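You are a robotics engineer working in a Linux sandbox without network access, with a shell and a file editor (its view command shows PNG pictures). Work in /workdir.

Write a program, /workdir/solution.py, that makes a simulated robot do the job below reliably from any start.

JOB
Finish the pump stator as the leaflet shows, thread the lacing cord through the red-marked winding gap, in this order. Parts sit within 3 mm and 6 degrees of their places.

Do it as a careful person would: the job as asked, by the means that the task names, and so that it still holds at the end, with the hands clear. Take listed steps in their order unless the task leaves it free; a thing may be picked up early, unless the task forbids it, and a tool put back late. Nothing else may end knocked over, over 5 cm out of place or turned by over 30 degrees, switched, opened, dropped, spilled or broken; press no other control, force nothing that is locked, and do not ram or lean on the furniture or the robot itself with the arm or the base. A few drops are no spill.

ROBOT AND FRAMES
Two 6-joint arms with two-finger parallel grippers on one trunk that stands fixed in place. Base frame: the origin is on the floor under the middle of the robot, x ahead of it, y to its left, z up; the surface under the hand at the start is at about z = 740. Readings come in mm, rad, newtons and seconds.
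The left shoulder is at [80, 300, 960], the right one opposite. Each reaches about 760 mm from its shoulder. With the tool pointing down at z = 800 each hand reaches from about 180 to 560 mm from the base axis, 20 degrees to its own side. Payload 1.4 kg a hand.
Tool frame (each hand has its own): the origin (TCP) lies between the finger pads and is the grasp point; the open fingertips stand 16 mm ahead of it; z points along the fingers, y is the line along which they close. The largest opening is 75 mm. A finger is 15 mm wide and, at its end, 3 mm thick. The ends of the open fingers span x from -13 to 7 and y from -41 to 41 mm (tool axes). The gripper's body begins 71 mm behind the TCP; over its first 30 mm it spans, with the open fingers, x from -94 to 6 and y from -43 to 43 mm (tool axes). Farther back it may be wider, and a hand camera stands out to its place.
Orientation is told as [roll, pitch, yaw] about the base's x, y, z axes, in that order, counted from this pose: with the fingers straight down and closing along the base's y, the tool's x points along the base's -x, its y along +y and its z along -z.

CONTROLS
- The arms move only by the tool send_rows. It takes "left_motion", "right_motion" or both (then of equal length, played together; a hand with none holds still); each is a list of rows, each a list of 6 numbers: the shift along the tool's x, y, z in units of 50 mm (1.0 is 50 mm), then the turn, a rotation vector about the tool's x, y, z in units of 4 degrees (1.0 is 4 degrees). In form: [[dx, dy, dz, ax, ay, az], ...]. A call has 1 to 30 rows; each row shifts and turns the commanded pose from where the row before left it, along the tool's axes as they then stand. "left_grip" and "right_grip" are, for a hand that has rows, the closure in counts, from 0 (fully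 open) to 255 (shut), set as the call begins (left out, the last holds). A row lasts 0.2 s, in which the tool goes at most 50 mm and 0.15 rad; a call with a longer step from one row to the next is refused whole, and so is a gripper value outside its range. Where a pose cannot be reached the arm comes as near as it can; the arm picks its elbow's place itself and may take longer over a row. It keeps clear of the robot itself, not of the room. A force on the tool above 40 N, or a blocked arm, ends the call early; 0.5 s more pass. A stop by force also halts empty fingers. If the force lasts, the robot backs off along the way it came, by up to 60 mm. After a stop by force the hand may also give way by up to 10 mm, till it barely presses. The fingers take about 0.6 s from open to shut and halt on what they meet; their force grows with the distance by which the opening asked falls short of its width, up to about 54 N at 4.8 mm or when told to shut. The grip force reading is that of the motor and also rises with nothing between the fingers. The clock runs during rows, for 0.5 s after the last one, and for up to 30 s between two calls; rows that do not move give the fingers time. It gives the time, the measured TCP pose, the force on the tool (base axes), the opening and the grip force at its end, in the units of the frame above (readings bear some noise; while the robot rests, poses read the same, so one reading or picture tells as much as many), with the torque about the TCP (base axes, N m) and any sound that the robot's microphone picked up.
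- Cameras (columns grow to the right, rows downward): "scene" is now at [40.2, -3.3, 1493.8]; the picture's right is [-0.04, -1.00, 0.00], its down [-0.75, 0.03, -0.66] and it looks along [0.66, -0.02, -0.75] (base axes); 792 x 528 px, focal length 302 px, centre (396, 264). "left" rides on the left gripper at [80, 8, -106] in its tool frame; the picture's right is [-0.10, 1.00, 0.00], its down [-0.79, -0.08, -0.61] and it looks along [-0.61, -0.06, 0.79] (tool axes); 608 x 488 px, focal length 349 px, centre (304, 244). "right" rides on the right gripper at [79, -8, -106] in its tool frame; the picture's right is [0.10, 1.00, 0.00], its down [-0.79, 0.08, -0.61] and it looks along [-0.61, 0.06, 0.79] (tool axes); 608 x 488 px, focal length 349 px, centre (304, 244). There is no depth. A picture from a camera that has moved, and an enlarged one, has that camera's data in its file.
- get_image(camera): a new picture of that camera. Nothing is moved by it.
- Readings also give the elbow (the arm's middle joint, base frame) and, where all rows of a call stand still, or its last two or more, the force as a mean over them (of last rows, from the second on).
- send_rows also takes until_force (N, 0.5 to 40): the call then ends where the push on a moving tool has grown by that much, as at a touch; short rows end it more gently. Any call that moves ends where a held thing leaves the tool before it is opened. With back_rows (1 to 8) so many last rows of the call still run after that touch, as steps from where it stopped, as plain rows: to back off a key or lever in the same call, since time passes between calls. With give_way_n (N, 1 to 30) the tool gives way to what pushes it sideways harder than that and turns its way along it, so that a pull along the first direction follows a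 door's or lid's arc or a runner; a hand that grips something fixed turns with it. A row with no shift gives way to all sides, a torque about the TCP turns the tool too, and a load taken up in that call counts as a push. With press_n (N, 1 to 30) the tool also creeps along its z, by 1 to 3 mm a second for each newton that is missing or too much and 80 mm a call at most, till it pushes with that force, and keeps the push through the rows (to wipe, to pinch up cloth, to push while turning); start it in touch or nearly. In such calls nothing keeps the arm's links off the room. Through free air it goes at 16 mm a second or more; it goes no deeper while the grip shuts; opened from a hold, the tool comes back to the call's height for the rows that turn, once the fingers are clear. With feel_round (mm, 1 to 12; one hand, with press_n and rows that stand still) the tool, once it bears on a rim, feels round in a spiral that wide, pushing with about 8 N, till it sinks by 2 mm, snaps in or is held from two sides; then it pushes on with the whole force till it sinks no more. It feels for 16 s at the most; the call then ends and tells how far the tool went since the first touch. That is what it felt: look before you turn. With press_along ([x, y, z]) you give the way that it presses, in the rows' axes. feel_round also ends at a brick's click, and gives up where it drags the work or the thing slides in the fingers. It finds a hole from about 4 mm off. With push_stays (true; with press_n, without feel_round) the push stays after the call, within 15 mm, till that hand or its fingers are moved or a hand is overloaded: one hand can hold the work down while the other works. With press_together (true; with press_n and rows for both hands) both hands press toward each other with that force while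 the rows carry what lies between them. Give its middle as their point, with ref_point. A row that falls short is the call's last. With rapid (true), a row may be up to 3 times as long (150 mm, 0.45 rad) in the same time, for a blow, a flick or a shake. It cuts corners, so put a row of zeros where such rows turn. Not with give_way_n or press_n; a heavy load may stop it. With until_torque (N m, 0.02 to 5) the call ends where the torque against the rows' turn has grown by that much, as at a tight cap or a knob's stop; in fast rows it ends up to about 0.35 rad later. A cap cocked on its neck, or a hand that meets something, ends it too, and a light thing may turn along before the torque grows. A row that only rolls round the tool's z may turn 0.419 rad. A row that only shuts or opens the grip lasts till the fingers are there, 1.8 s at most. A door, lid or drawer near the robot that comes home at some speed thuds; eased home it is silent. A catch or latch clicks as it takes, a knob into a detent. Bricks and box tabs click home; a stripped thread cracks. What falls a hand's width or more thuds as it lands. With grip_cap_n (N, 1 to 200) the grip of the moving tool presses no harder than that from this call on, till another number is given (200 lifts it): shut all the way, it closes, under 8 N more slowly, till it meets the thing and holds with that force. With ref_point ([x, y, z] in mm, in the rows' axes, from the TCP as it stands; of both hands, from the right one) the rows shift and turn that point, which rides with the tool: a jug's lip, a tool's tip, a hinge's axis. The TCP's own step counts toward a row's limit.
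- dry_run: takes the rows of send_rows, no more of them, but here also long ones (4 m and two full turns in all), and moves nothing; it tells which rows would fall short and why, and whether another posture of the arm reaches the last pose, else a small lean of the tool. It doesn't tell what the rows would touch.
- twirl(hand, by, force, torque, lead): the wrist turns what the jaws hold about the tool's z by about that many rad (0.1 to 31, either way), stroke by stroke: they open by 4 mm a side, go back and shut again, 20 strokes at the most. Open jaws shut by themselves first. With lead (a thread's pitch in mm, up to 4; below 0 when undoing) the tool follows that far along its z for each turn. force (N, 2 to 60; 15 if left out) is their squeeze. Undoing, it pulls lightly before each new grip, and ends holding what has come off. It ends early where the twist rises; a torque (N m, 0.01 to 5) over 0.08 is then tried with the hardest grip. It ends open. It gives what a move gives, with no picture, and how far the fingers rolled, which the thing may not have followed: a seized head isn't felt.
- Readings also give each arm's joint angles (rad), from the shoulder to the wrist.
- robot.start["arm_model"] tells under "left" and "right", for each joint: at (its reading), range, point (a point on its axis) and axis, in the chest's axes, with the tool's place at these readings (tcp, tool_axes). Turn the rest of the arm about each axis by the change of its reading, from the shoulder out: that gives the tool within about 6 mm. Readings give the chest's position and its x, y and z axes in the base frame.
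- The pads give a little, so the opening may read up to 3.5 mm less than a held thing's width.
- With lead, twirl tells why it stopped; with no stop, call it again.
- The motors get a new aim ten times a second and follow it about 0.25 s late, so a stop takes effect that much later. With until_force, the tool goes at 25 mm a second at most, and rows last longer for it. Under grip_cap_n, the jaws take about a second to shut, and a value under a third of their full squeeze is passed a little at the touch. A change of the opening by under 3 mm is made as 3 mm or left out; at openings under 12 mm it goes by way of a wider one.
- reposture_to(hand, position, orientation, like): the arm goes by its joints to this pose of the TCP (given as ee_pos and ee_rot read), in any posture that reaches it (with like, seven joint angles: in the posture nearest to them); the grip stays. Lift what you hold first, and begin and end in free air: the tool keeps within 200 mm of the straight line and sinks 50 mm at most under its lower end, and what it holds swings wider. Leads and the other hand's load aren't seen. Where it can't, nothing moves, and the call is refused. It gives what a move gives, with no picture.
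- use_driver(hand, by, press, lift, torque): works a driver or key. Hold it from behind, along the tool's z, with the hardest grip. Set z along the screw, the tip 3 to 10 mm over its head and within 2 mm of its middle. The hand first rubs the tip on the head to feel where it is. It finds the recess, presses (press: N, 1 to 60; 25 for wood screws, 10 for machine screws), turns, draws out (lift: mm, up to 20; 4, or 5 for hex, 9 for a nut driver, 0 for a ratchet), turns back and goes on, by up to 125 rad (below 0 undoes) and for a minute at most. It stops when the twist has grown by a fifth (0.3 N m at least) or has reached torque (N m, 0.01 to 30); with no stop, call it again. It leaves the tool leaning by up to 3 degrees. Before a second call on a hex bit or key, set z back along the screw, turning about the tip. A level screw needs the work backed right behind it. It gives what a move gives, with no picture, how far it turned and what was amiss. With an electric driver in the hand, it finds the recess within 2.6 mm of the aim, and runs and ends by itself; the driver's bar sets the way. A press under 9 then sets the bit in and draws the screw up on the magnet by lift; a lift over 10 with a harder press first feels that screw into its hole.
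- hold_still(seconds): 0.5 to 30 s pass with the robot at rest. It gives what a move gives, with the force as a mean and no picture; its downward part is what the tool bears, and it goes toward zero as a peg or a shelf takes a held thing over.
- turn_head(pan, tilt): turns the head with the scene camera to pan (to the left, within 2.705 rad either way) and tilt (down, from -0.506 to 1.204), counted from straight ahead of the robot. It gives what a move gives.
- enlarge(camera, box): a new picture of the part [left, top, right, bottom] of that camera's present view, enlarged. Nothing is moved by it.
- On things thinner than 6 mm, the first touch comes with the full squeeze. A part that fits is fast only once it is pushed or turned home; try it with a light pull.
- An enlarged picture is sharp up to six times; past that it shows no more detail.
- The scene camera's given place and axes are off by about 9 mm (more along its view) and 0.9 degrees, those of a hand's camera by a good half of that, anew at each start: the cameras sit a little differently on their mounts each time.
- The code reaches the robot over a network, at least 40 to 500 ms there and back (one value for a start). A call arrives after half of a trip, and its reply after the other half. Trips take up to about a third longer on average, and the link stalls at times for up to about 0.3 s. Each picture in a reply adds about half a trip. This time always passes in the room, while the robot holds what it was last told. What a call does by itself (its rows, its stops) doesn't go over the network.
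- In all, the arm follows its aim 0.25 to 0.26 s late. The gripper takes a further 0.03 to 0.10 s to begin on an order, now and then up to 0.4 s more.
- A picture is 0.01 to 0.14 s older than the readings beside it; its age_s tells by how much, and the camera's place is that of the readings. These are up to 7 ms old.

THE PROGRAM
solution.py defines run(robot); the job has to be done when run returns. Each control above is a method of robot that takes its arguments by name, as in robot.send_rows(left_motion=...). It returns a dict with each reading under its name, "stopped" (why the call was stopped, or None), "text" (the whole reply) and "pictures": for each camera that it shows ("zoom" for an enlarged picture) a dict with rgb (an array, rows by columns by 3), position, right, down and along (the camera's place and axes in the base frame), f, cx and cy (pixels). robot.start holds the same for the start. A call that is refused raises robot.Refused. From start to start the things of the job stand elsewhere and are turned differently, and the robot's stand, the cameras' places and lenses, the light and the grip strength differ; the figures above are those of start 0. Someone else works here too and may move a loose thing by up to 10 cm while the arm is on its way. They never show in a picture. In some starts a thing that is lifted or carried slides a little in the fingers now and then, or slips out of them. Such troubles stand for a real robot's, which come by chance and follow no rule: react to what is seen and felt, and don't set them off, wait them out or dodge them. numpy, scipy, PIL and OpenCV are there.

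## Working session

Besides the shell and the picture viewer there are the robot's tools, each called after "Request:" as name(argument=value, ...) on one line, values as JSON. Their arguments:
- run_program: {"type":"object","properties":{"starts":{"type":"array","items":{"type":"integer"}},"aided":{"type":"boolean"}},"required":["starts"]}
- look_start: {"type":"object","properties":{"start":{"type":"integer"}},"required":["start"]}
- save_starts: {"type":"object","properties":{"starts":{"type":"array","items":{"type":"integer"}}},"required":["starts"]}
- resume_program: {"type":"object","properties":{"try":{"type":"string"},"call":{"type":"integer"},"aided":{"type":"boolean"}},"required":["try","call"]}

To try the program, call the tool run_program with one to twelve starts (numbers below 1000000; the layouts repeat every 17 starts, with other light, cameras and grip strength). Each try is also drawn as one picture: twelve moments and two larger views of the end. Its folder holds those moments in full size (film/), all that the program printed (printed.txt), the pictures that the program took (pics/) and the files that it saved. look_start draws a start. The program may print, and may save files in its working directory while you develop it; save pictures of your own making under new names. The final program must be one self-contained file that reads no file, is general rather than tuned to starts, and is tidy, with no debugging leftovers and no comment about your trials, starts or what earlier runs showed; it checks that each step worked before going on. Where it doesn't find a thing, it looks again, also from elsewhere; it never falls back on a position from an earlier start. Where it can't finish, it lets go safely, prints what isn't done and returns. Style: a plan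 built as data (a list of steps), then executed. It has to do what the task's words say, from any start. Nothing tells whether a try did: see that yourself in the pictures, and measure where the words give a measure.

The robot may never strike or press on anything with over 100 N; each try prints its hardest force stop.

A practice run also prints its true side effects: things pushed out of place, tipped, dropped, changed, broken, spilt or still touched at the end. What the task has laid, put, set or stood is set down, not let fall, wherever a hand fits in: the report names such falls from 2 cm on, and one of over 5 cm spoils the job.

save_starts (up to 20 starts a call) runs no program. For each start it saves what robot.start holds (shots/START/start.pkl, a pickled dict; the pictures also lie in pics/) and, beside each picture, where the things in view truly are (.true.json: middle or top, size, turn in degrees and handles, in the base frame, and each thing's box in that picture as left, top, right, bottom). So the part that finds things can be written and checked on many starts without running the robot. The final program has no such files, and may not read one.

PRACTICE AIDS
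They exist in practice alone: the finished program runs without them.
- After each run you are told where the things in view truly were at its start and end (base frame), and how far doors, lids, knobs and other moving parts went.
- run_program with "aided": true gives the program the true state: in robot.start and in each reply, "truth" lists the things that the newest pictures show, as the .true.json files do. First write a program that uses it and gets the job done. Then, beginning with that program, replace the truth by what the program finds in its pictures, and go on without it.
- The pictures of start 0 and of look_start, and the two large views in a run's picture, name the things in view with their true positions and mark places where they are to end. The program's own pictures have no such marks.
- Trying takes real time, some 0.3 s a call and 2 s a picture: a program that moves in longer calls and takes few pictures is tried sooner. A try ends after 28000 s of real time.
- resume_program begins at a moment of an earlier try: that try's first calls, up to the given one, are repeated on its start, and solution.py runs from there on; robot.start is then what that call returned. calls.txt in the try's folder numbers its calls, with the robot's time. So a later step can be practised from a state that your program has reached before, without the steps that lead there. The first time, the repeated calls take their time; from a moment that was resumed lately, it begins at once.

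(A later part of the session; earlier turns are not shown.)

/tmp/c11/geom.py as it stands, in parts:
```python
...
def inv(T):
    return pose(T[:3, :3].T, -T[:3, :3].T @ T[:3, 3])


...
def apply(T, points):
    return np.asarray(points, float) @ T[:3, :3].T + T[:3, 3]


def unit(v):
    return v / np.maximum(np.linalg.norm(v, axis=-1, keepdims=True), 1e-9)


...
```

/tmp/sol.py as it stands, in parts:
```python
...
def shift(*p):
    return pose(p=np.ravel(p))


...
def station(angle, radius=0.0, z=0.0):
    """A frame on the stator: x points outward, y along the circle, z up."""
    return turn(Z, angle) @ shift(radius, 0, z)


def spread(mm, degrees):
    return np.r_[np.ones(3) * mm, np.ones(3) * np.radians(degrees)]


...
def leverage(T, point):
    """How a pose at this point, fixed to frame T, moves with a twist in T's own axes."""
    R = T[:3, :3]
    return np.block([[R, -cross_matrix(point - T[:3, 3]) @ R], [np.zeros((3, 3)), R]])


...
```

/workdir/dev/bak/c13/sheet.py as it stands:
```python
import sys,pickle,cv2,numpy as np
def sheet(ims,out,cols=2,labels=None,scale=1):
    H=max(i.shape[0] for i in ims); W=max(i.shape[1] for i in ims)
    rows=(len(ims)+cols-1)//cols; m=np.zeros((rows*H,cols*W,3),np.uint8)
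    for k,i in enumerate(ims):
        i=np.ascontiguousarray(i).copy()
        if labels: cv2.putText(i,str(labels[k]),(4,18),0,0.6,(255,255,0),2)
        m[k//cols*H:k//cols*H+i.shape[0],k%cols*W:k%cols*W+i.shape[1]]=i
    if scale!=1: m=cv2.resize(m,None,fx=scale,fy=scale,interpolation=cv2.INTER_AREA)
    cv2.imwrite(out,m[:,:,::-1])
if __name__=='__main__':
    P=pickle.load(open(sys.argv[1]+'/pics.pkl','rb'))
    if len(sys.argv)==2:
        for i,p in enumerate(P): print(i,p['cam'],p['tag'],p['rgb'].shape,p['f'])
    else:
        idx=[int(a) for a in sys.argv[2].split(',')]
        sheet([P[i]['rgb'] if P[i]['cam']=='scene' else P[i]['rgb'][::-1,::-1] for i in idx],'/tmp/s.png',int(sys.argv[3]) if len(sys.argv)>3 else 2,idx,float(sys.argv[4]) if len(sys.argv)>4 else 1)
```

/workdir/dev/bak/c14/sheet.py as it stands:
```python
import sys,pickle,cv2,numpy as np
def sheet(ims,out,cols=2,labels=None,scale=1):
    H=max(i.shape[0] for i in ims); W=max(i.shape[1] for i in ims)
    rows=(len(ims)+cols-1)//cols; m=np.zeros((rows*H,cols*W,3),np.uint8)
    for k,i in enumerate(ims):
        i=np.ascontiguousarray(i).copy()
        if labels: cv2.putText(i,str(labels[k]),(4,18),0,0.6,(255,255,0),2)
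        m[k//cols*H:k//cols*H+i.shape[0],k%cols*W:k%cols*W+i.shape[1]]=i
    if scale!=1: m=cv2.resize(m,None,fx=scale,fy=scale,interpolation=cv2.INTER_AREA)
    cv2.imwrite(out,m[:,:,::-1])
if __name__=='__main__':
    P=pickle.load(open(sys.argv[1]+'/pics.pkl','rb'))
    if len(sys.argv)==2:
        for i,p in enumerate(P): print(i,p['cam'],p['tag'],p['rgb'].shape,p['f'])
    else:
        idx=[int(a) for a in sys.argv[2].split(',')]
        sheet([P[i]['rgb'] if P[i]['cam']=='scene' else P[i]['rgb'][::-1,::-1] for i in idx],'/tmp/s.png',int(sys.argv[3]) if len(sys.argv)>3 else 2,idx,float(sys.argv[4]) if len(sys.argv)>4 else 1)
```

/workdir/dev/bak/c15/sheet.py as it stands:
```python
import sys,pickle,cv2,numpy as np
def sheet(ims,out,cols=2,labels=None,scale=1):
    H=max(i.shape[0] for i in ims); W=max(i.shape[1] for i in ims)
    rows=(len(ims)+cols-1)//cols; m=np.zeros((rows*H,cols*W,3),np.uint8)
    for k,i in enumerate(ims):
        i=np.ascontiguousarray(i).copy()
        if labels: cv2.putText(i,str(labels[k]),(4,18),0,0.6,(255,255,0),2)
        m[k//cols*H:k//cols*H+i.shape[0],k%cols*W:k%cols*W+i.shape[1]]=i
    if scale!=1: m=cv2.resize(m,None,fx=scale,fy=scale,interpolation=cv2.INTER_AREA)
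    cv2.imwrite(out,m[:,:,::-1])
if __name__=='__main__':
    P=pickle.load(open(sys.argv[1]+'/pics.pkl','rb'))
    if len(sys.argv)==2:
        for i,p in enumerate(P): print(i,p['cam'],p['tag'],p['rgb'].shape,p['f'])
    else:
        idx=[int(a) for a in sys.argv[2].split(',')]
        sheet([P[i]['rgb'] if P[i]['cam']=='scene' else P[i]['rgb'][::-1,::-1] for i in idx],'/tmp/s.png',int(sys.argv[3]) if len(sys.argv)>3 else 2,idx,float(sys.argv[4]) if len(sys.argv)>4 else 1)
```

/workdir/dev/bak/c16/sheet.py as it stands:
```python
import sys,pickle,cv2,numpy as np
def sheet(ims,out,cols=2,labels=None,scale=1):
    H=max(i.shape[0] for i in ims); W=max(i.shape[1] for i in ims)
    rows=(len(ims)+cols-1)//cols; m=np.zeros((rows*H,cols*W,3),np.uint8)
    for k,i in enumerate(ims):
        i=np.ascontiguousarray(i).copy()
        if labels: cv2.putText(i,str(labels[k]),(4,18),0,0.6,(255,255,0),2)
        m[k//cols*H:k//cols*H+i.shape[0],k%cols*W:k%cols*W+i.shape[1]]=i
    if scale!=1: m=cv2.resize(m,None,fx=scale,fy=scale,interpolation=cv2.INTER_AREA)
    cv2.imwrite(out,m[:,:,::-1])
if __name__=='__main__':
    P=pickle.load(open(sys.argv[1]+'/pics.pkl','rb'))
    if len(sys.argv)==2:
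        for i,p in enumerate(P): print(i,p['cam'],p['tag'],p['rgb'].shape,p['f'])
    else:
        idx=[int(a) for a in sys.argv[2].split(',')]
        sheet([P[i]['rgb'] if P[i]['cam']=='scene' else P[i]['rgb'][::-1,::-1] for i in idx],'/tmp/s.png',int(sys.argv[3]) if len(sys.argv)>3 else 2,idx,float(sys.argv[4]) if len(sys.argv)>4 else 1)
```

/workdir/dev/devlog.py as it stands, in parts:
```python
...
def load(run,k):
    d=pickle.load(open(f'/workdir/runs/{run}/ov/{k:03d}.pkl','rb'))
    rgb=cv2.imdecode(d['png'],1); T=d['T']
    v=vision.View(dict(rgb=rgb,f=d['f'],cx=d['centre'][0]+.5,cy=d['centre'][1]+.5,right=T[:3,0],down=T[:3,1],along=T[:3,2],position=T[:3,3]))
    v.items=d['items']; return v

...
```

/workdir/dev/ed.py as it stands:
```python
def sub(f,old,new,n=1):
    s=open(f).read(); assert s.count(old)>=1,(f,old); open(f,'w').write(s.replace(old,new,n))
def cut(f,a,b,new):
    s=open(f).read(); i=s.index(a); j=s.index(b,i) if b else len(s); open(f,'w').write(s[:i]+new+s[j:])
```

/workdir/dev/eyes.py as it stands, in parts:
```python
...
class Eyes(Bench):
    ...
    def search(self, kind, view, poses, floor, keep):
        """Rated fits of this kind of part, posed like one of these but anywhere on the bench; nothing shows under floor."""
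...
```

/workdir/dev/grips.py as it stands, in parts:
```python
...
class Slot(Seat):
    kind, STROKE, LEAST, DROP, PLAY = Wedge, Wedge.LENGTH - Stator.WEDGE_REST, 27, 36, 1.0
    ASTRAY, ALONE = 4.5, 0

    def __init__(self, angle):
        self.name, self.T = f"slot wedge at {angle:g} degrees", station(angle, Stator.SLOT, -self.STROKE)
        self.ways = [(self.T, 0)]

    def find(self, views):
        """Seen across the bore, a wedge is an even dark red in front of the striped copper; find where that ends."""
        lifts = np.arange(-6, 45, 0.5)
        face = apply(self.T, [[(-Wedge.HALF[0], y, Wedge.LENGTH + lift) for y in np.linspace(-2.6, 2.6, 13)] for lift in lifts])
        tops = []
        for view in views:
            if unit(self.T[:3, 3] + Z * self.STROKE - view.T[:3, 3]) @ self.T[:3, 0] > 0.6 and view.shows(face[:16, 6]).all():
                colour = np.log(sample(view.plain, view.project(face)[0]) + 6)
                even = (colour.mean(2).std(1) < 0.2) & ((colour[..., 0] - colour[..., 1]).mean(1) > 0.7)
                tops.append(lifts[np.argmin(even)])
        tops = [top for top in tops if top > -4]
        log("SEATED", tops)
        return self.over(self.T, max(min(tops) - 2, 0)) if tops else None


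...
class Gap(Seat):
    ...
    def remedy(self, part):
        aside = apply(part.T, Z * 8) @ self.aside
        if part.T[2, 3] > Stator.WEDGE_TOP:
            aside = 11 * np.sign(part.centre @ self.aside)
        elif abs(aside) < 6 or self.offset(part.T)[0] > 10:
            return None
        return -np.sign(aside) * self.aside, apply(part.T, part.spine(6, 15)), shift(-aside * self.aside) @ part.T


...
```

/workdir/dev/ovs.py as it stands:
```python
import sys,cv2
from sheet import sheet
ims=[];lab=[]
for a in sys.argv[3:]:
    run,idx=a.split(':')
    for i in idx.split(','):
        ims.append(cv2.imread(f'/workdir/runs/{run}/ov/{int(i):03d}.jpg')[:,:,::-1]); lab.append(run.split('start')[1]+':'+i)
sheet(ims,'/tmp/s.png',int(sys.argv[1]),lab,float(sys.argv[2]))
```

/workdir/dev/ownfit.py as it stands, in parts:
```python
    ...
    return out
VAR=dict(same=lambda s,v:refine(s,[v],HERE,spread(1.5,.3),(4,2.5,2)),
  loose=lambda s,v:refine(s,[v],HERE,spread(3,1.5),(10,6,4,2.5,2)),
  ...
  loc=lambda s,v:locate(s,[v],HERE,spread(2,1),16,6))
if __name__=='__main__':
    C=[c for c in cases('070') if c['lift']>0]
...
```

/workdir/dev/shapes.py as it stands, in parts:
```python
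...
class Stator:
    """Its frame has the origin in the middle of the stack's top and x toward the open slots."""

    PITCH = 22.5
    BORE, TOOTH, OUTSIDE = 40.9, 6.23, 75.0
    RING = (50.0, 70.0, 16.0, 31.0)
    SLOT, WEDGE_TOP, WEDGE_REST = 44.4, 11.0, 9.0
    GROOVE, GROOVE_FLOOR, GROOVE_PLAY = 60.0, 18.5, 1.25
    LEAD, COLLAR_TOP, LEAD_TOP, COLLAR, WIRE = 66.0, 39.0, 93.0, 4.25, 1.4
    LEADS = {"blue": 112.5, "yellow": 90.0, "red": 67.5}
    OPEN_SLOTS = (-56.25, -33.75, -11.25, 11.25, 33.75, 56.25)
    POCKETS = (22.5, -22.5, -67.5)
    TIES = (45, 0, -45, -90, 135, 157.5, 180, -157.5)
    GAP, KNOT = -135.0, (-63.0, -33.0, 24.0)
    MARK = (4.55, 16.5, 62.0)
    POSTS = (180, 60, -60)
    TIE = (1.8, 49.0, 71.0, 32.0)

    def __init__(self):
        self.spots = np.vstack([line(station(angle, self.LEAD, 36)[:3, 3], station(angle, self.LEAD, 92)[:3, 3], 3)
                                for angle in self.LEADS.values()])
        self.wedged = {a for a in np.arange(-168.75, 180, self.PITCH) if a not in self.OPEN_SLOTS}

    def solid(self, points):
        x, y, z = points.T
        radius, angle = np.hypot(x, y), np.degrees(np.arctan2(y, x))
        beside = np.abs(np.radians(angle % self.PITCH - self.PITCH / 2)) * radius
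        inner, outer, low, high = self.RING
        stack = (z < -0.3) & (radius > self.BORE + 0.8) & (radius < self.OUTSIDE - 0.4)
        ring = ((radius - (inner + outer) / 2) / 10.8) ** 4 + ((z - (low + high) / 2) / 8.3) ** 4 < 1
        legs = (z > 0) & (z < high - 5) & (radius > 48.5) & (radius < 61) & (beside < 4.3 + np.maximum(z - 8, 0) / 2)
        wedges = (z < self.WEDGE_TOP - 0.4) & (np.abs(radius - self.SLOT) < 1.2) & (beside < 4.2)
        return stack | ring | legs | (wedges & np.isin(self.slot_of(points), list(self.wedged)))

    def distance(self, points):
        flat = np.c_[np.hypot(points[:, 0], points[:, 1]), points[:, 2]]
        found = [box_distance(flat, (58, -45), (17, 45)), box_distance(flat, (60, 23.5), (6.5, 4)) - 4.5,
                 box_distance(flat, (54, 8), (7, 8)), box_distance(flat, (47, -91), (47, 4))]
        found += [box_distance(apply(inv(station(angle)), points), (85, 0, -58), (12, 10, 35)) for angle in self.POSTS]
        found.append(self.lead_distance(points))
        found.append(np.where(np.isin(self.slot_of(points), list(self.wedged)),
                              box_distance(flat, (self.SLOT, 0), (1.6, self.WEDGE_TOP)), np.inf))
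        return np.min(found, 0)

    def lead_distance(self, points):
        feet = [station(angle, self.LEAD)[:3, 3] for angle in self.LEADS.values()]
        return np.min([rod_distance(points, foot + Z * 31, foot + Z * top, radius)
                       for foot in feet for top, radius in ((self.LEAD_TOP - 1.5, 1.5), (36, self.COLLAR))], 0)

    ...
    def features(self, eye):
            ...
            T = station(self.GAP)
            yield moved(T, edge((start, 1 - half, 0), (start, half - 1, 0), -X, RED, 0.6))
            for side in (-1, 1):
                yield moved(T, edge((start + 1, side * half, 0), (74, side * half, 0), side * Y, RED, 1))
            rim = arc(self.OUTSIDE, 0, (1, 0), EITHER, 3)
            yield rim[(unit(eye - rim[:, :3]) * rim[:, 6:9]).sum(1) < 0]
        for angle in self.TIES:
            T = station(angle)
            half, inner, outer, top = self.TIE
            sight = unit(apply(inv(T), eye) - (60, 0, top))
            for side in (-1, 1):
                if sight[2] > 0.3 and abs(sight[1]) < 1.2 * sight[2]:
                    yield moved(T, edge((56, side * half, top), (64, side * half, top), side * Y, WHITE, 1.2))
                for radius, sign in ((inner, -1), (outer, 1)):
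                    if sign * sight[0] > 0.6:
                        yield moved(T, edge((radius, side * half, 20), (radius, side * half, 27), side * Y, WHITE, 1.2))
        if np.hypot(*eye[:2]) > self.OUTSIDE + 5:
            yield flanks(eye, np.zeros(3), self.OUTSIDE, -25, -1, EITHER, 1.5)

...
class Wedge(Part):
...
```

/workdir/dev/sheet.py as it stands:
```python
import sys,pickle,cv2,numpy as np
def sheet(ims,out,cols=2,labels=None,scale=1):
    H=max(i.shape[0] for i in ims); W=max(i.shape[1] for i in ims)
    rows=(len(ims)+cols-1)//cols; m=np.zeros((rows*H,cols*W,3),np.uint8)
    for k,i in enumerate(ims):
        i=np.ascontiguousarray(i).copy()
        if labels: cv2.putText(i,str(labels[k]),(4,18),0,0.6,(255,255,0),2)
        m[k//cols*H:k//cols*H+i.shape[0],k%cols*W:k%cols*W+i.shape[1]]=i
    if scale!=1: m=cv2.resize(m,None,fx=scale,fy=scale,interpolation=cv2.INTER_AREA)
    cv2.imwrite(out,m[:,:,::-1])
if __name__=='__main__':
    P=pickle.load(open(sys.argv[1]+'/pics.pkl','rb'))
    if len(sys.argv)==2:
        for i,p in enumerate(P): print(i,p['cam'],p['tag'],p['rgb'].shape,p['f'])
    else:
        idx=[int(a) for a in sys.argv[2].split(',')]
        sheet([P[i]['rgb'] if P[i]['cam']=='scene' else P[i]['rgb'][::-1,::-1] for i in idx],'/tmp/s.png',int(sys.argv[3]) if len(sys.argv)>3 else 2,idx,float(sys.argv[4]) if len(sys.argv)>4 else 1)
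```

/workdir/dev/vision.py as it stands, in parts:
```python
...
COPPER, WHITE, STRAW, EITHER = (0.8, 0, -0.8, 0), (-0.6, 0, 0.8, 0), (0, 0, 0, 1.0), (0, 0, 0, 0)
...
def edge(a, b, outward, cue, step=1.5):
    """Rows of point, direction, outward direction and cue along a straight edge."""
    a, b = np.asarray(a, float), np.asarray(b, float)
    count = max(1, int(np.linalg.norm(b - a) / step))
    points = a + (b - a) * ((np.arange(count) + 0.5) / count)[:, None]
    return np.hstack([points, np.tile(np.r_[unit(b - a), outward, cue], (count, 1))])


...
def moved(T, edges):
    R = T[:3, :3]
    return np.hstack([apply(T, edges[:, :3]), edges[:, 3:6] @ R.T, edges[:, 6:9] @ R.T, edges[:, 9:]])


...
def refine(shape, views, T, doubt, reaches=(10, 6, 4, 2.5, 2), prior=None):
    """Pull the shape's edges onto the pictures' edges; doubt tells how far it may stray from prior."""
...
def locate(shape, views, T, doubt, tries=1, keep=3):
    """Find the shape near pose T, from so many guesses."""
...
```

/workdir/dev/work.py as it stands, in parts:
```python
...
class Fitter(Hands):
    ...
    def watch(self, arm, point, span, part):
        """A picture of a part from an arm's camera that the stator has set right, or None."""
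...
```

```bash
cd /workdir/dev; mkdir -p bak/c20; cp *.py bak/c20/; grep -n "WEDGE_TOP\|WEDGE_REST\|\.TIE\b" geom.py vision.py shapes.py body.py arm.py bench.py eyes.py grips.py hands.py work.py lace.py job.py | cut -c1-170; cat > t2.py <<'EOF'
from ed import *
sub('shapes.py',"SLOT, WEDGE_TOP, WEDGE_REST = 44.4, 11.0, 9.0","SLOT, WEDGE_TOP = 44.4, 9.0")
sub('shapes.py',"(1.6, self.WEDGE_TOP)), np.inf))","(1.6, self.WEDGE_TOP + 2)), np.inf))")
sub('grips.py',"Stator.WEDGE_REST","Stator.WEDGE_TOP")
sub('shapes.py',"    TIE = (1.8, 49.0, 71.0, 32.0)\n","    TIE_TOP, TIE_SIDES = 31.8, ((50.6, 1.9), (71.0, 2.8))\n")
cut('shapes.py',"            half, inner, outer, top = self.TIE\n","        if np.hypot(*eye[:2]) > self.OUTSIDE + 5:","""            sight = unit(apply(inv(T), eye) - (self.GROOVE, 0, self.TIE_TOP))
            for side, y in ((-1, -2.45), (1, 1.65)):
                if sight[2] > 0.3 and abs(sight[1]) < 1.2 * sight[2]:
                    yield moved(T, edge((56, y, self.TIE_TOP), (64, y, self.TIE_TOP), side * Y, WHITE, 1.2))
                for radius, half in self.TIE_SIDES:
                    if np.sign(radius - self.GROOVE) * sight[0] > 0.6:
                        yield moved(T, edge((radius, side * half, 20), (radius, side * half, 27), side * Y, WHITE, 1.2))
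""")
EOF
cat ed.py; ./py t2.py; sed -n '/for angle in self.TIES/,/def behind_leads/p' shapes.py; sed -i 's/(r<50)/(r<51.5)/; s/z>10.9/z>8.9/' t_.py; ./py bundle.py; ./py t_.py
```

```text
shapes.py:14:    SLOT, WEDGE_TOP, WEDGE_REST = 44.4, 11.0, 9.0
shapes.py:39:        wedges = (z < self.WEDGE_TOP - 0.4) & (np.abs(radius - self.SLOT) < 1.2) & (beside < 4.2)
shapes.py:49:                              box_distance(flat, (self.SLOT, 0), (1.6, self.WEDGE_TOP)), np.inf))
shapes.py:73:            yield moved(T, box_edges(apply(inv(T), eye), (1.5, 4.5), 2, self.WEDGE_TOP, RED, foot=False))
shapes.py:98:            half, inner, outer, top = self.TIE
grips.py:112:    kind, STROKE, LEAST, DROP, PLAY = Wedge, Wedge.LENGTH - Stator.WEDGE_REST, 27, 36, 1.0
grips.py:189:        if part.T[2, 3] > Stator.WEDGE_TOP:
def sub(f,old,new,n=1):
    s=open(f).read(); assert s.count(old)>=1,(f,old); open(f,'w').write(s.replace(old,new,n))
def cut(f,a,b,new):
    s=open(f).read(); i=s.index(a); j=s.index(b,i) if b else len(s); open(f,'w').write(s[:i]+new+s[j:])
        for angle in self.TIES:
            T = station(angle)
            sight = unit(apply(inv(T), eye) - (self.GROOVE, 0, self.TIE_TOP))
            for side, y in ((-1, -2.45), (1, 1.65)):
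                if sight[2] > 0.3 and abs(sight[1]) < 1.2 * sight[2]:
                    yield moved(T, edge((56, y, self.TIE_TOP), (64, y, self.TIE_TOP), side * Y, WHITE, 1.2))
                for radius, half in self.TIE_SIDES:
                    if np.sign(radius - self.GROOVE) * sight[0] > 0.6:
                        yield moved(T, edge((radius, side * half, 20), (radius, side * half, 27), side * Y, WHITE, 1.2))
        if np.hypot(*eye[:2]) > self.OUTSIDE + 5:
            yield flanks(eye, np.zeros(3), self.OUTSIDE, -25, -1, EITHER, 1.5)

    def behind_leads(self, points, eye):
291
tie 45 inner 408 {'r': 0.19, 't': -0.04, 'w': 0.06} inl 0.78 (was 0.70)
tie 45 top 1922 {'t': -0.05, 'z': -0.01, 'w': -0.01} inl 0.64 (was 0.61)
tie 0 inner 362 {'r': 0.08, 't': -0.09, 'w': 0.07} inl 0.77 (was 0.68)
tie 0 top 1375 {'t': 0.05, 'z': 0.03, 'w': 0.06} inl 0.63 (was 0.62)
tie -45 inner 266 {'r': 0.52, 't': 0.07, 'w': 0.07} inl 0.83 (was 0.67)
tie -45 outer 60 {'r': 0.89, 't': -0.26, 'w': 0.08} inl 0.58 (was 0.08)
tie -45 top 1224 {'t': 0.13, 'z': -0.05, 'w': 0.01} inl 0.67 (was 0.59)
tie -90 inner 97 {'r': 0.37, 't': 0.16, 'w': 0.08} inl 0.84 (was 0.72)
tie -90 outer 726 {'r': -0.09, 't': 0.31, 'w': 0.01} inl 0.58 (was 0.29)
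tie -90 top 1788 {'t': 0.25, 'z': -0.16, 'w': -0.11} inl 0.75 (was 0.56)
tie 135 inner 28 {'r': 0.43, 't': -0.3, 'w': 0.27} inl 0.86 (was 0.57)
tie 135 outer 238 {'r': -0.13, 't': -0.02, 'w': 0.04} inl 0.68 (was 0.68)
tie 135 top 1101 {'t': -0.18, 'z': -0.22, 'w': 0.1} inl 0.64 (was 0.63)
tie 157.5 outer 227 {'r': -0.19, 't': 0.02, 'w': 0.06} inl 0.51 (was 0.49)
tie 157.5 top 1112 {'t': -0.06, 'z': 0.35, 'w': -0.1} inl 0.53 (was 0.51)
tie 180 outer 99 {'r': -0.05, 't': -0.13, 'w': 0.11} inl 0.47 (was 0.37)
tie 180 top 1050 {'t': -0.11, 'z': -0.02, 'w': 0.12} inl 0.59 (was 0.52)
tie -157.5 outer 320 {'r': -0.13, 't': -0.1, 'w': 0.02} inl 0.58 (was 0.55)
tie -157.5 top 1303 {'t': -0.0, 'z': 0.07, 'w': -0.04} inl 0.62 (was 0.60)
wedge top old 4461 {'z': 0.19} inl 0.62 (was 0.55)
wedge sides old 4764 {'r': 0.11, 't': 0.06, 'w': -0.03} inl 0.82 (was 0.75)
wedge top new 2033 {'z': -0.39} inl 0.47 (was 0.22)
wedge sides new 2444 {'r': 0.22, 't': 0.01, 'w': 0.02} inl 0.51 (was 0.45)
tooth top 13335 {'r': -0.01, 'z': 0.0} inl 0.91 (was 0.91)
tooth sides 26369 {'r': -0.06, 't': 0.01, 'w': -0.04} inl 0.34 (was 0.33)
rim 4115 {'r': -0.03, 'z': 0.05} inl 0.83 (was 0.81)
lead top 2345 {'z': -0.08} inl 0.66 (was 0.62)
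lead 27845 {'r': -0.0, 't': -0.02} inl 0.60 (was 0.60)
```

```bash
cd /workdir/dev; grep -n "RING" geom.py vision.py shapes.py body.py arm.py bench.py eyes.py grips.py hands.py work.py lace.py job.py | cut -c1-150; sed -n 140,205p grips.py
```

```text
shapes.py:13:    RING = (50.0, 70.0, 16.0, 31.0)
shapes.py:35:        inner, outer, low, high = self.RING
shapes.py:116:            behind |= (along > 0) & (along < lengths - 6) & (z < self.LEAD_TOP) & (z > self.RING[3]) & (np.hypot(x, y) < radius)
grips.py:135:    kind, STROKE, LEAST, DROP, PLAY = Separator, Stator.RING[3] - Stator.GROOVE_FLOOR, 0, 9, 1.0
        self.rests = [self.T @ shift(X * foot * Stator.GROOVE_PLAY) @ turn(Y, lean)
                      for foot, lean in ((0, 0), (-1, 0), (1, 0), (-1, 5), (-1, 10), (1, -5), (1, -10))]
        self.bias = -0.45

    def remedy(self, part):
        outward, along = self.T[:3, 0], self.T[:3, 1]
        lean, aside = outward @ part.T[:3, 2], along @ (part.centre - self.T[:3, 3])
        if abs(lean) > 0.07:
            way = -outward * np.sign(lean)
            goal = shift(way * 0.75 + outward * self.bias) @ self.T
            self.bias -= 0.6 * np.sign(lean)
            return way, apply(part.T, [part.on_sheet(angle, part.LENGTH - 6) for angle in (-6, 0, 6)]), goal
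        if abs(aside) > 2.3:
            rim = apply(part.T, [part.on_sheet(np.sign(along @ part.T[:3, 1] * aside) * part.SPAN, part.LENGTH - 8)])
            return unit(np.cross(rim[0], Z)) * np.sign(aside), rim, self.T
        return None


class Lead(Seat):
    STROKE, LEAST, DROP, PLAY = Stator.LEAD_TOP - Stator.COLLAR_TOP, 3, 18, 0.7

    def __init__(self, kind):
        self.name, self.kind = f"{kind.NAME} on its lead", kind
        self.T = station(Stator.LEADS[kind.COLOUR], Stator.LEAD, Stator.COLLAR_TOP)
        self.ways = [(self.T @ turn(Z, angle), 0) for angle in range(0, 360, 15)]
        self.rests = [self.over(self.T, lift) for lift in range(0, 30, 3)]


class Gap(Seat):
    """The bodkin's place in the marked gap, with its eye at the stack's rim."""

    kind, STROKE, LEAST, DROP, PLAY = Bodkin, Bodkin.LENGTH, 6, 21, 1.5
    ASTRAY, FORCE, RETREAT, LOOSE = 3.5, 7, 17, np.r_[2.5, 2.5, 0.4, np.radians([0.5, 0.5, 4])]

    def __init__(self):
        self.name, self.out = "bodkin in the marked gap", station(Stator.GAP)[:3, 0]
        self.T = station(Stator.GAP, Stator.OUTSIDE - Bodkin.LENGTH, 6.5) @ turn(Y, 90)
        self.ways = [(self.T @ turn(Z, roll), 0) for roll in range(0, 360, 90)]
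        self.aside, neck, waist = np.cross(Z, self.out), shift(self.out * Stator.SLOT), shift(self.out * 47.5)
        self.rests = [waist @ turn(Z, yaw) @ inv(waist) @ shift(-Z * drop) @ self.over(self.T, lift) @ turn(Z, roll)
                      for lift in range(-7, 27, 3) for roll, drop in ((0, 5), (90, 4), (180, 5))
                      for yaw in (0, -4.5, 4.5, -10, 10, -17, 17, -24, 24) if abs(yaw) < 12 or lift < 9]
        # Its point may also ride on one of the wedges beside the gap.
        self.rests += [shift(self.aside * side * 5.5 + Z * 11.5) @ neck @ turn(Z, -side * yaw) @ turn(self.aside, pitch)
                       @ inv(neck) @ shift(-Z * 6.5) @ self.over(self.T, lift)
                       for side in (-1, 1) for yaw in (-4, 3, 10) for pitch in (18, 21.5) for lift in range(-3, 10, 3)]

    def remedy(self, part):
        aside = apply(part.T, Z * 8) @ self.aside
        if part.T[2, 3] > Stator.WEDGE_TOP:
            aside = 11 * np.sign(part.centre @ self.aside)
        elif abs(aside) < 6 or self.offset(part.T)[0] > 10:
            return None
        return -np.sign(aside) * self.aside, apply(part.T, part.spine(6, 15)), shift(-aside * self.aside) @ part.T


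# The (arm, hold) pairs in turn, the pose that the last one leads to, the lift at which it lets go,
# and the part to begin with at its pose.
Chain = collections.namedtuple("Chain", "links way lift part start", defaults=(None, None, None))


class Planner(Eyes):
    """Finds a chain of holds, from hand to hand if need be, that takes a part into its seat."""

    BACK_OFF, HOVER, APPROACH = 35.0, 11.0, 40.0
    HANDOVER = 25.0
```

```bash
cd /workdir/dev; cat > t2.py <<'EOF'
from ed import *
sub('grips.py',"if part.T[2, 3] > Stator.WEDGE_TOP:","if part.T[2, 3] > Stator.WEDGE_TOP + 2:")
sub('shapes.py',"RING = (50.0, 70.0, 16.0, 31.0)","RING = (52.0, 70.0, 16.0, 31.0)")
sub('shapes.py',"/ 10.8) ** 4","/ 9.8) ** 4")
sub('shapes.py',"(50.6, 1.9)","(50.8, 1.95)")
cut('ownfit.py',"VAR=dict(","if __name__","""VAR=dict(same=lambda s,v:refine(s,[v],HERE,spread(1.5,.3),(8,5,4,2.5,2)),
  loose=lambda s,v:refine(s,[v],HERE,spread(3,1.5),(10,6,4,2.5,2)),
  loc=lambda s,v:locate(s,[v],HERE,spread(2,1),8,3))
""")
sub('ownfit.py',"Pool(8)","Pool(2)")
EOF
./py t2.py; ./py ownfit.py
```

```text
high 9,10 21
   same mean [ 0.78  0.67  3.49 -0.51 -1.72 -0.02 -0.03  0.04] sd [1.69 0.48 1.06 0.04 0.05 0.06]
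   loose mean [ 0.79  0.68  3.45 -0.53 -1.73 -0.06 -0.01  0.02] sd [1.62 0.52 1.06 0.16 0.18 0.14]
   loc mean [ 0.79  0.69  3.25 -0.41 -1.49  0.   -0.13  0.18] sd [1.6  0.6  1.08 0.23 0.29 0.32]
low 9 30
   same mean [ 0.61  0.54  1.9  -0.24 -0.67 -0.01 -0.03  0.04] sd [0.65 0.35 0.34 0.07 0.05 0.04]
   loose mean [ 0.64  0.58  1.69 -0.15 -0.53  0.21 -0.19  0.52] sd [0.65 0.32 0.34 0.24 0.19 0.35]
   loc mean [ 0.64  0.57  1.76 -0.18 -0.57  0.13 -0.16  0.37] sd [0.66 0.33 0.35 0.2  0.17 0.27]
low 10 50
   same mean [ 0.57  0.51  1.1  -0.3  -0.5  -0.03  0.02 -0.01] sd [1.56 0.46 0.52 0.05 0.05 0.06]
   loose mean [ 0.58  0.52  0.84 -0.25 -0.38 -0.07  0.05 -0.03] sd [1.46 0.45 0.47 0.13 0.28 0.16]
   loc mean [ 0.62  0.55  0.69 -0.1  -0.25  0.15 -0.04  0.49] sd [1.3  0.32 0.33 0.27 0.22 0.61]
low 5-8 133
   same mean [ 0.68  0.6   0.97 -0.05 -0.17  0.01 -0.02  0.02] sd [0.72 0.37 0.37 0.05 0.05 0.06]
   loose mean [ 0.69  0.61  1.   -0.06 -0.18  0.01 -0.07  0.03] sd [0.74 0.33 0.36 0.16 0.18 0.33]
   loc mean [ 0.7   0.62  0.98 -0.02 -0.17  0.03 -0.06  0.08] sd [0.74 0.36 0.37 0.13 0.15 0.29]
```

```bash
cd /workdir/dev; cat > t_.py <<'EOF'
import pickle,numpy as np,itertools
rows=pickle.load(open('/tmp/rows.pkl','rb'))
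out=[];seen=set()
for r in rows:
    if r['w'] and r['w'][0]>.6 and r['w'][1]>=20 and abs(r['both'][0])>1.75 and (r['run'],r['step']) not in seen:
        seen.add((r['run'],r['step'])); print(r['run'],r['step'],r['lift'],r['own'],r['both'],r['w']); out.append(f"{r['run']}:{r['w'][2]}")
open('/tmp/args','w').write(' '.join(out))
EOF
./py t_.py; ./py ovs.py 3 0.85 $(cut -d' ' -f1-9 /tmp/args)
```

```text
070_start173 5 5.22 [ 0.62 -0.3   0.22] [ 2.44 -0.09 -0.05] (1.0, 32, 28)
070_start194 10 -1.53 [ 3.27 -0.81 -1.53] [-4.1  -0.38 -1.36] (0.62, 24, 180)
070_start201 5 12.21 [ 1.59  0.5  -0.8 ] [ 3.21  0.77 -1.04] (0.68, 46, 53)
070_start201 6 0.8 [-0.02  0.38  0.8 ] [1.9  0.61 1.13] (0.61, 34, 98)
070_start340 5 11.38 [0.54 0.22 0.38] [1.99 0.42 0.29] (0.83, 34, 39)
070_start340 10 5.08 [-0.93 -0.21  0.05] [ 1.79 -0.54 -0.46] (0.66, 46, 244)
070_start342 10 10.05 [ 3.37 -1.19 -0.96] [ 2.39 -1.1  -0.88] (0.67, 44, 173)
070_start346 5 -7.71 [ 1.08 -0.14  0.29] [3.61 0.11 0.23] (0.81, 35, 65)
070_start346 10 2.49 [ 1.44  0.28 -0.52] [ 2.97  0.08 -0.94] (0.69, 42, 218)
070_start373 10 10.66 [ 1.22 -0.48 -0.34] [-3.12 -0.27  0.26] (0.67, 40, 221)
```

View /tmp/s.png

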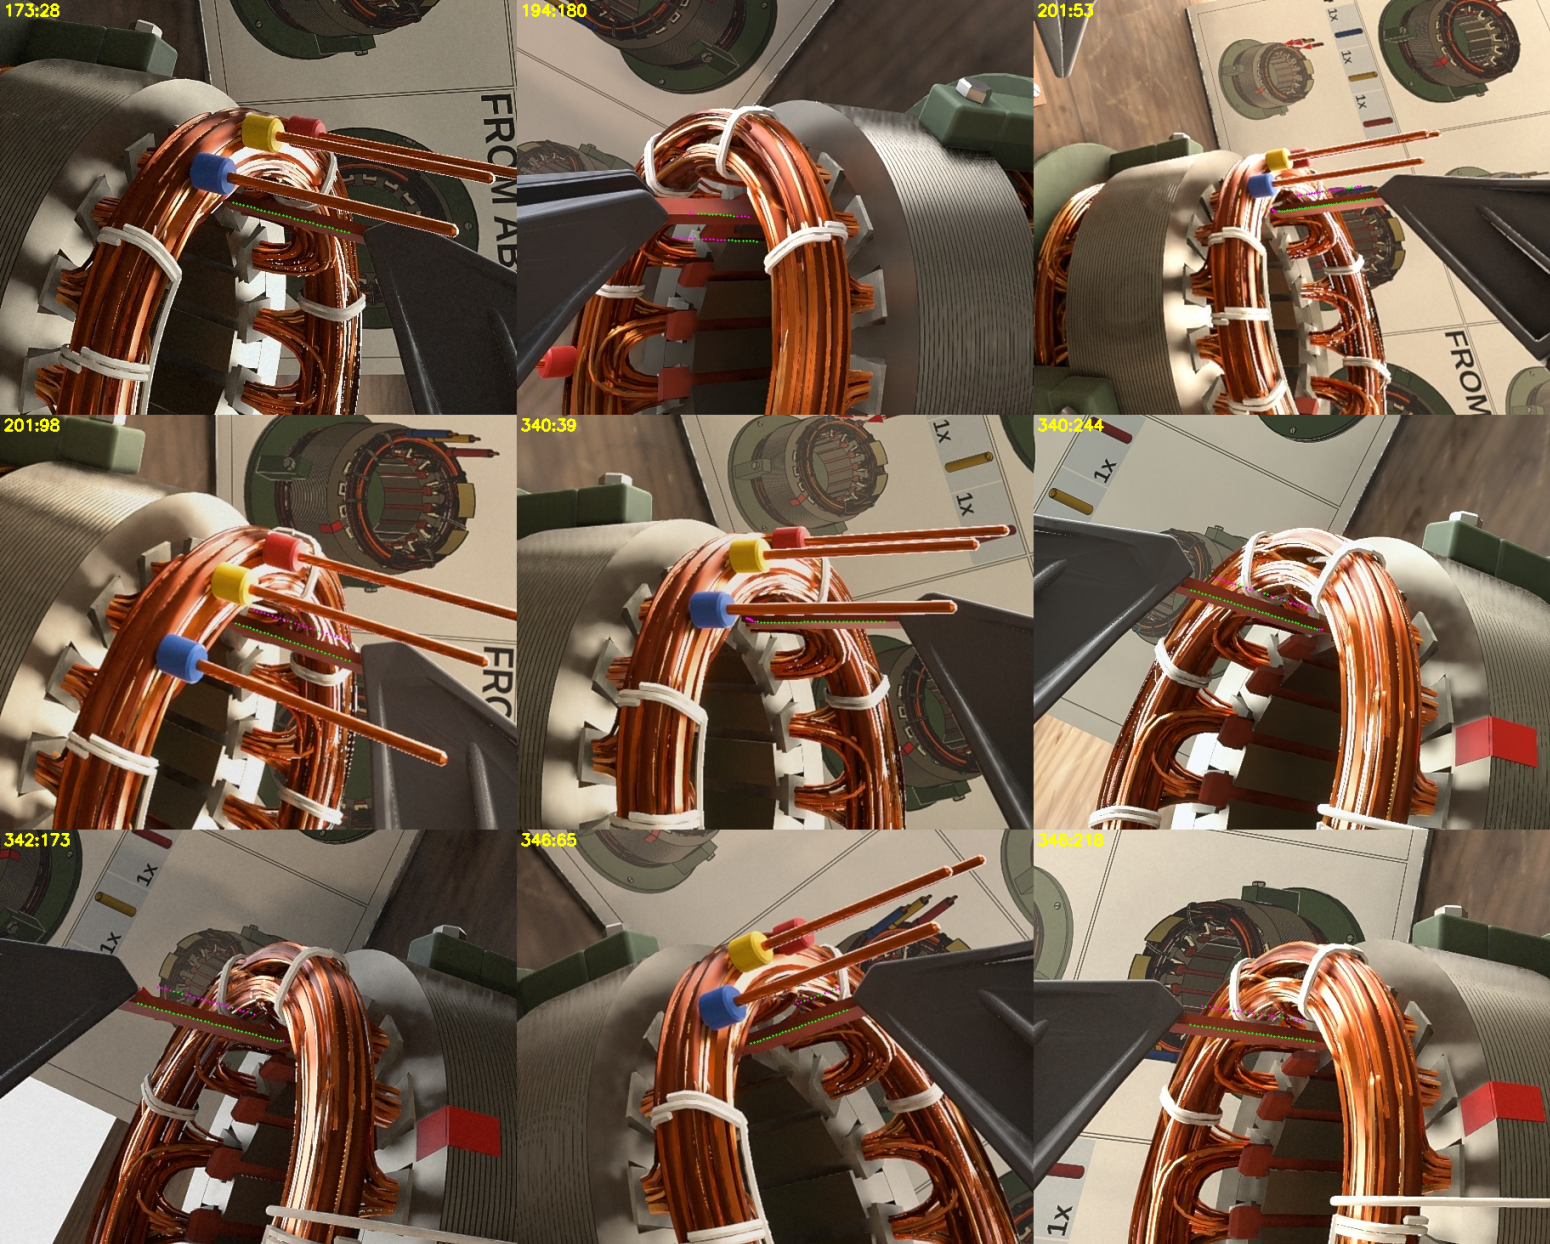

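```bash
cd /workdir/dev; cat > watchfit.py <<'EOF'
"""refit the held wedge in the watcher's pictures with other cues"""
import glob,re,sys,numpy as np,cv2,devlog,pickle,multiprocessing as mp
from shapes import *
def cases(n):
  for f in sorted(glob.glob(f'/workdir/runs/{n}_*/log.txt')):
    run=f.split('/')[-2]; step=-1
    for l in open(f):
        m=re.search(r'===== (\d+) (.*?) cpu',l)
        if m:
            step=int(m[1]); a=re.search(r'at (\S+) deg',m[2]); angle=float(a[1]) if a else 0
        if not 5<=step<=10: continue
        m=re.search(r' held .*\[ov(\d+)\]',l)
        if m: held=int(m[1])
        m=re.search(r'MEAS own lift (\S+) err \[(.*?)\]',l)
        if m: lift=float(m[1]); err=np.array(m[2].split(),float)
        m=re.search(r' watched .*\[ov(\d+)\]',l)
        if m: yield dict(run=run,step=step,angle=angle,held=held,w=int(m[1]),lift=lift,err=err)
CUES=[(1,-1.4,0,0),(1.3,-2.1,.8,0),(1.3,-2.5,1.2,0),(1,-2.1,.9,0),(.8,-2.2,1.2,0),(1.6,-3.2,1.4,0)]
def work(c):
    Tw=pickle.load(open(f"/workdir/runs/{c['run']}/ov/{c['held']:03d}.pkl",'rb'))['items'][0][1]; centre=apply(Tw,Z*31)
    v=devlog.load(c['run'],c['w']); s=Stator(); s.wedged|={a for a in s.OPEN_SLOTS if a>c['angle']}
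    def screen(p):
        inside=(np.abs(apply(inv(Tw),p)-(-5,0,63))<(13,10,10)).all(1); near=(np.abs(p)<96).all(1)
        inside[near]|=s.solid(p[near])|(s.lead_distance(p[near])<.7); return inside
    v.screens=[screen]; R=station(c['angle'])[:3,:3].T; out=[]
    L=leverage(shift(centre),Tw[:3,3]); Q=np.eye(6); Q[:3,:3]=Q[3:,3:]=R.T; cov=L@Q@np.diag(np.r_[2.5,.6,1,np.radians([.6,2.5,1.5])]**2)@Q.T@L.T
    for cue in CUES:
        w=Wedge(Tw); w.CUE=cue; fit=locate(w,[v],Tw,cov,3)
        out.append((fit.share,fit.count,*(c['err']+R@(apply(fit.T,Z*31)-centre))))
    return out
if __name__=='__main__':
    C=[c for c in cases('070') if c['lift']>-12]
    with mp.Pool(2) as p: O=np.array(p.map(work,C))
    pickle.dump((C,O),open('/tmp/watch.pkl','wb')); lift=np.array([c['lift'] for c in C])
    for k,nm in ((lift>25,'high'),((lift<25)&(lift>-3),'mouth'),(lift<-3,'entry')):
        print(nm,k.sum())
        for i,cue in enumerate(CUES):
            o=O[k,i]; a=(o[:,0]>.6)&(o[:,1]>=20)
            print('  ',cue,'share %.2f'%o[:,0].mean(),'accepted',a.sum(),'err',np.percentile(abs(o[a,2]),[50,90,97,100]).round(2),'>1.5:',(abs(o[a,2])>1.5).sum(),'all>1.5:',(abs(o[:,2])>1.5).sum())
EOF
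time ./py watchfit.py
```

```text
high 61
   (1, -1.4, 0, 0) share 0.81 accepted 55 err [0.28 0.6  0.84 1.28] >1.5: 0 all>1.5: 2
   (1.3, -2.1, 0.8, 0) share 0.86 accepted 60 err [0.29 0.61 0.86 1.25] >1.5: 0 all>1.5: 0
   (1.3, -2.5, 1.2, 0) share 0.87 accepted 61 err [0.29 0.63 1.01 1.23] >1.5: 0 all>1.5: 0
   (1, -2.1, 0.9, 0) share 0.83 accepted 58 err [0.27 0.6  0.81 1.26] >1.5: 0 all>1.5: 1
   (0.8, -2.2, 1.2, 0) share 0.85 accepted 60 err [0.29 0.64 1.01 1.23] >1.5: 0 all>1.5: 0
   (1.6, -3.2, 1.4, 0) share 0.86 accepted 59 err [0.29 0.6  0.82 1.26] >1.5: 0 all>1.5: 0
mouth 222
   (1, -1.4, 0, 0) share 0.64 accepted 140 err [0.32 1.94 2.68 3.29] >1.5: 18 all>1.5: 42
   (1.3, -2.1, 0.8, 0) share 0.72 accepted 203 err [0.27 0.6  0.9  2.98] >1.5: 3 all>1.5: 7
   (1.3, -2.5, 1.2, 0) share 0.77 accepted 213 err [0.26 0.59 0.84 1.07] >1.5: 0 all>1.5: 1
   (1, -2.1, 0.9, 0) share 0.71 accepted 192 err [0.27 0.61 0.96 2.97] >1.5: 4 all>1.5: 8
   (0.8, -2.2, 1.2, 0) share 0.75 accepted 206 err [0.26 0.59 0.82 1.07] >1.5: 0 all>1.5: 1
   (1.6, -3.2, 1.4, 0) share 0.75 accepted 211 err [0.27 0.61 0.89 2.98] >1.5: 3 all>1.5: 6
entry 60
   (1, -1.4, 0, 0) share 0.59 accepted 22 err [0.81 2.62 3.13 3.66] >1.5: 7 all>1.5: 17
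   (1.3, -2.1, 0.8, 0) share 0.65 accepted 44 err [0.19 0.51 0.53 0.7 ] >1.5: 0 all>1.5: 1
   (1.3, -2.5, 1.2, 0) share 0.70 accepted 52 err [0.26 0.51 0.65 0.7 ] >1.5: 0 all>1.5: 2
   (1, -2.1, 0.9, 0) share 0.65 accepted 43 err [0.2  0.51 0.54 0.69] >1.5: 0 all>1.5: 2
   (0.8, -2.2, 1.2, 0) share 0.69 accepted 49 err [0.24 0.51 0.66 0.71] >1.5: 0 all>1.5: 2
   (1.6, -3.2, 1.4, 0) share 0.69 accepted 50 err [0.19 0.51 0.63 0.74] >1.5: 0 all>1.5: 2
real	1m58.035s
user	3m47.766s
sys	0m1.696s
```

```bash
cd /workdir/dev; sed -i 's/^CUES=.*/CUES=[(1.3,-2.5,1.2,0),(1.3,-2.9,1.6,0),(1.8,-3.5,1.7,0),(1.,-2.5,1.5,0)]/' watchfit.py; ./py watchfit.py; cat > t_.py <<'EOF'
from ownfit import *
CUES=[(1,-1.4,0,0),(1.3,-2.5,1.2,0),(1.3,-2.9,1.6,0),(1.8,-3.5,1.7,0)]
C=list(cases('070')); O=[]
for c in C:
    v=devlog.load(c['run'],c['held']); Tw=v.items[0][1]; centre=apply(Tw,Z*31); R=station(c['angle'])[:3,:3].T
    s=Stator()
    def screen(p):
        q=apply(inv(Tw),p); inside=(abs(q[:,1])>3.7)&(q[:,2]>52); near=(np.abs(p)<96).all(1)
        inside[near]|=s.solid(p[near])|(s.lead_distance(p[near])<.7); return inside
    v.screens=[screen]; out=[]
    for cue in CUES:
        w=Wedge(Tw); w.CUE=cue; fit=refine(w,[v],Tw,spread(1.5,.5),(8,5,3,2))
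        out.append((fit.share,fit.ends,*(c['err']+R@(apply(fit.T,Z*31)-centre))))
    O.append(out)
O=np.array(O); lift=np.array([c['lift'] for c in C])
for k,nm in ((lift>25,'high'),((lift<25)&(lift>-3),'mouth'),(lift<-3,'entry')):
    print(nm,k.sum())
    for i,cue in enumerate(CUES): print('  ',cue,O[k,i].mean(0).round(2),O[k,i].std(0).round(2),(O[k,i,:2].min(1)<.7).sum())
EOF
./py t_.py
```

```text
high 61
   (1.3, -2.5, 1.2, 0) share 0.87 accepted 61 err [0.29 0.63 1.01 1.23] >1.5: 0 all>1.5: 0
   (1.3, -2.9, 1.6, 0) share 0.87 accepted 60 err [0.27 0.64 1.   1.23] >1.5: 0 all>1.5: 0
   (1.8, -3.5, 1.7, 0) share 0.88 accepted 61 err [0.29 0.63 1.   1.23] >1.5: 0 all>1.5: 0
   (1.0, -2.5, 1.5, 0) share 0.86 accepted 61 err [0.27 0.63 0.98 1.24] >1.5: 0 all>1.5: 0
mouth 222
   (1.3, -2.5, 1.2, 0) share 0.77 accepted 213 err [0.26 0.59 0.84 1.07] >1.5: 0 all>1.5: 1
   (1.3, -2.9, 1.6, 0) share 0.80 accepted 220 err [0.27 0.61 0.89 3.57] >1.5: 1 all>1.5: 1
   (1.8, -3.5, 1.7, 0) share 0.79 accepted 217 err [0.26 0.6  0.86 1.07] >1.5: 0 all>1.5: 1
   (1.0, -2.5, 1.5, 0) share 0.79 accepted 220 err [0.27 0.61 0.9  3.58] >1.5: 1 all>1.5: 1
entry 60
   (1.3, -2.5, 1.2, 0) share 0.70 accepted 52 err [0.26 0.51 0.65 0.7 ] >1.5: 0 all>1.5: 2
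   (1.3, -2.9, 1.6, 0) share 0.75 accepted 53 err [0.26 0.51 0.64 0.71] >1.5: 0 all>1.5: 1
   (1.8, -3.5, 1.7, 0) share 0.73 accepted 53 err [0.25 0.51 0.65 0.7 ] >1.5: 0 all>1.5: 2
   (1.0, -2.5, 1.5, 0) share 0.74 accepted 52 err [0.26 0.52 0.62 0.7 ] >1.5: 0 all>1.5: 2
high 61
   (1, -1.4, 0, 0) [ 0.62  0.5   2.13 -0.08 -0.55] [0.46 0.39 1.67 0.48 1.09] 30
   (1.3, -2.5, 1.2, 0) [ 0.61  0.5   2.11 -0.07 -0.55] [0.46 0.39 1.68 0.48 1.08] 29
   (1.3, -2.9, 1.6, 0) [ 0.6   0.49  2.11 -0.07 -0.55] [0.46 0.39 1.68 0.48 1.09] 30
   (1.8, -3.5, 1.7, 0) [ 0.61  0.5   2.12 -0.07 -0.56] [0.46 0.39 1.68 0.48 1.09] 28
mouth 222
   (1, -1.4, 0, 0) [ 0.58  0.52  1.35 -0.16 -0.41] [0.39 0.36 1.2  0.43 0.55] 125
   (1.3, -2.5, 1.2, 0) [ 0.58  0.53  1.32 -0.15 -0.41] [0.38 0.36 1.19 0.42 0.54] 117
   (1.3, -2.9, 1.6, 0) [ 0.58  0.52  1.32 -0.15 -0.41] [0.38 0.36 1.19 0.42 0.54] 119
   (1.8, -3.5, 1.7, 0) [ 0.59  0.53  1.33 -0.15 -0.41] [0.39 0.36 1.19 0.42 0.54] 115
entry 120
   (1, -1.4, 0, 0) [ 0.31  0.19  1.29 -0.06 -0.48] [0.38 0.31 1.03 0.45 0.53] 107
   (1.3, -2.5, 1.2, 0) [ 0.3   0.18  1.28 -0.06 -0.48] [0.37 0.31 1.03 0.45 0.53] 105
   (1.3, -2.9, 1.6, 0) [ 0.3   0.18  1.28 -0.06 -0.48] [0.37 0.31 1.04 0.46 0.53] 106
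   (1.8, -3.5, 1.7, 0) [ 0.31  0.18  1.28 -0.06 -0.48] [0.38 0.31 1.03 0.45 0.53] 104
```

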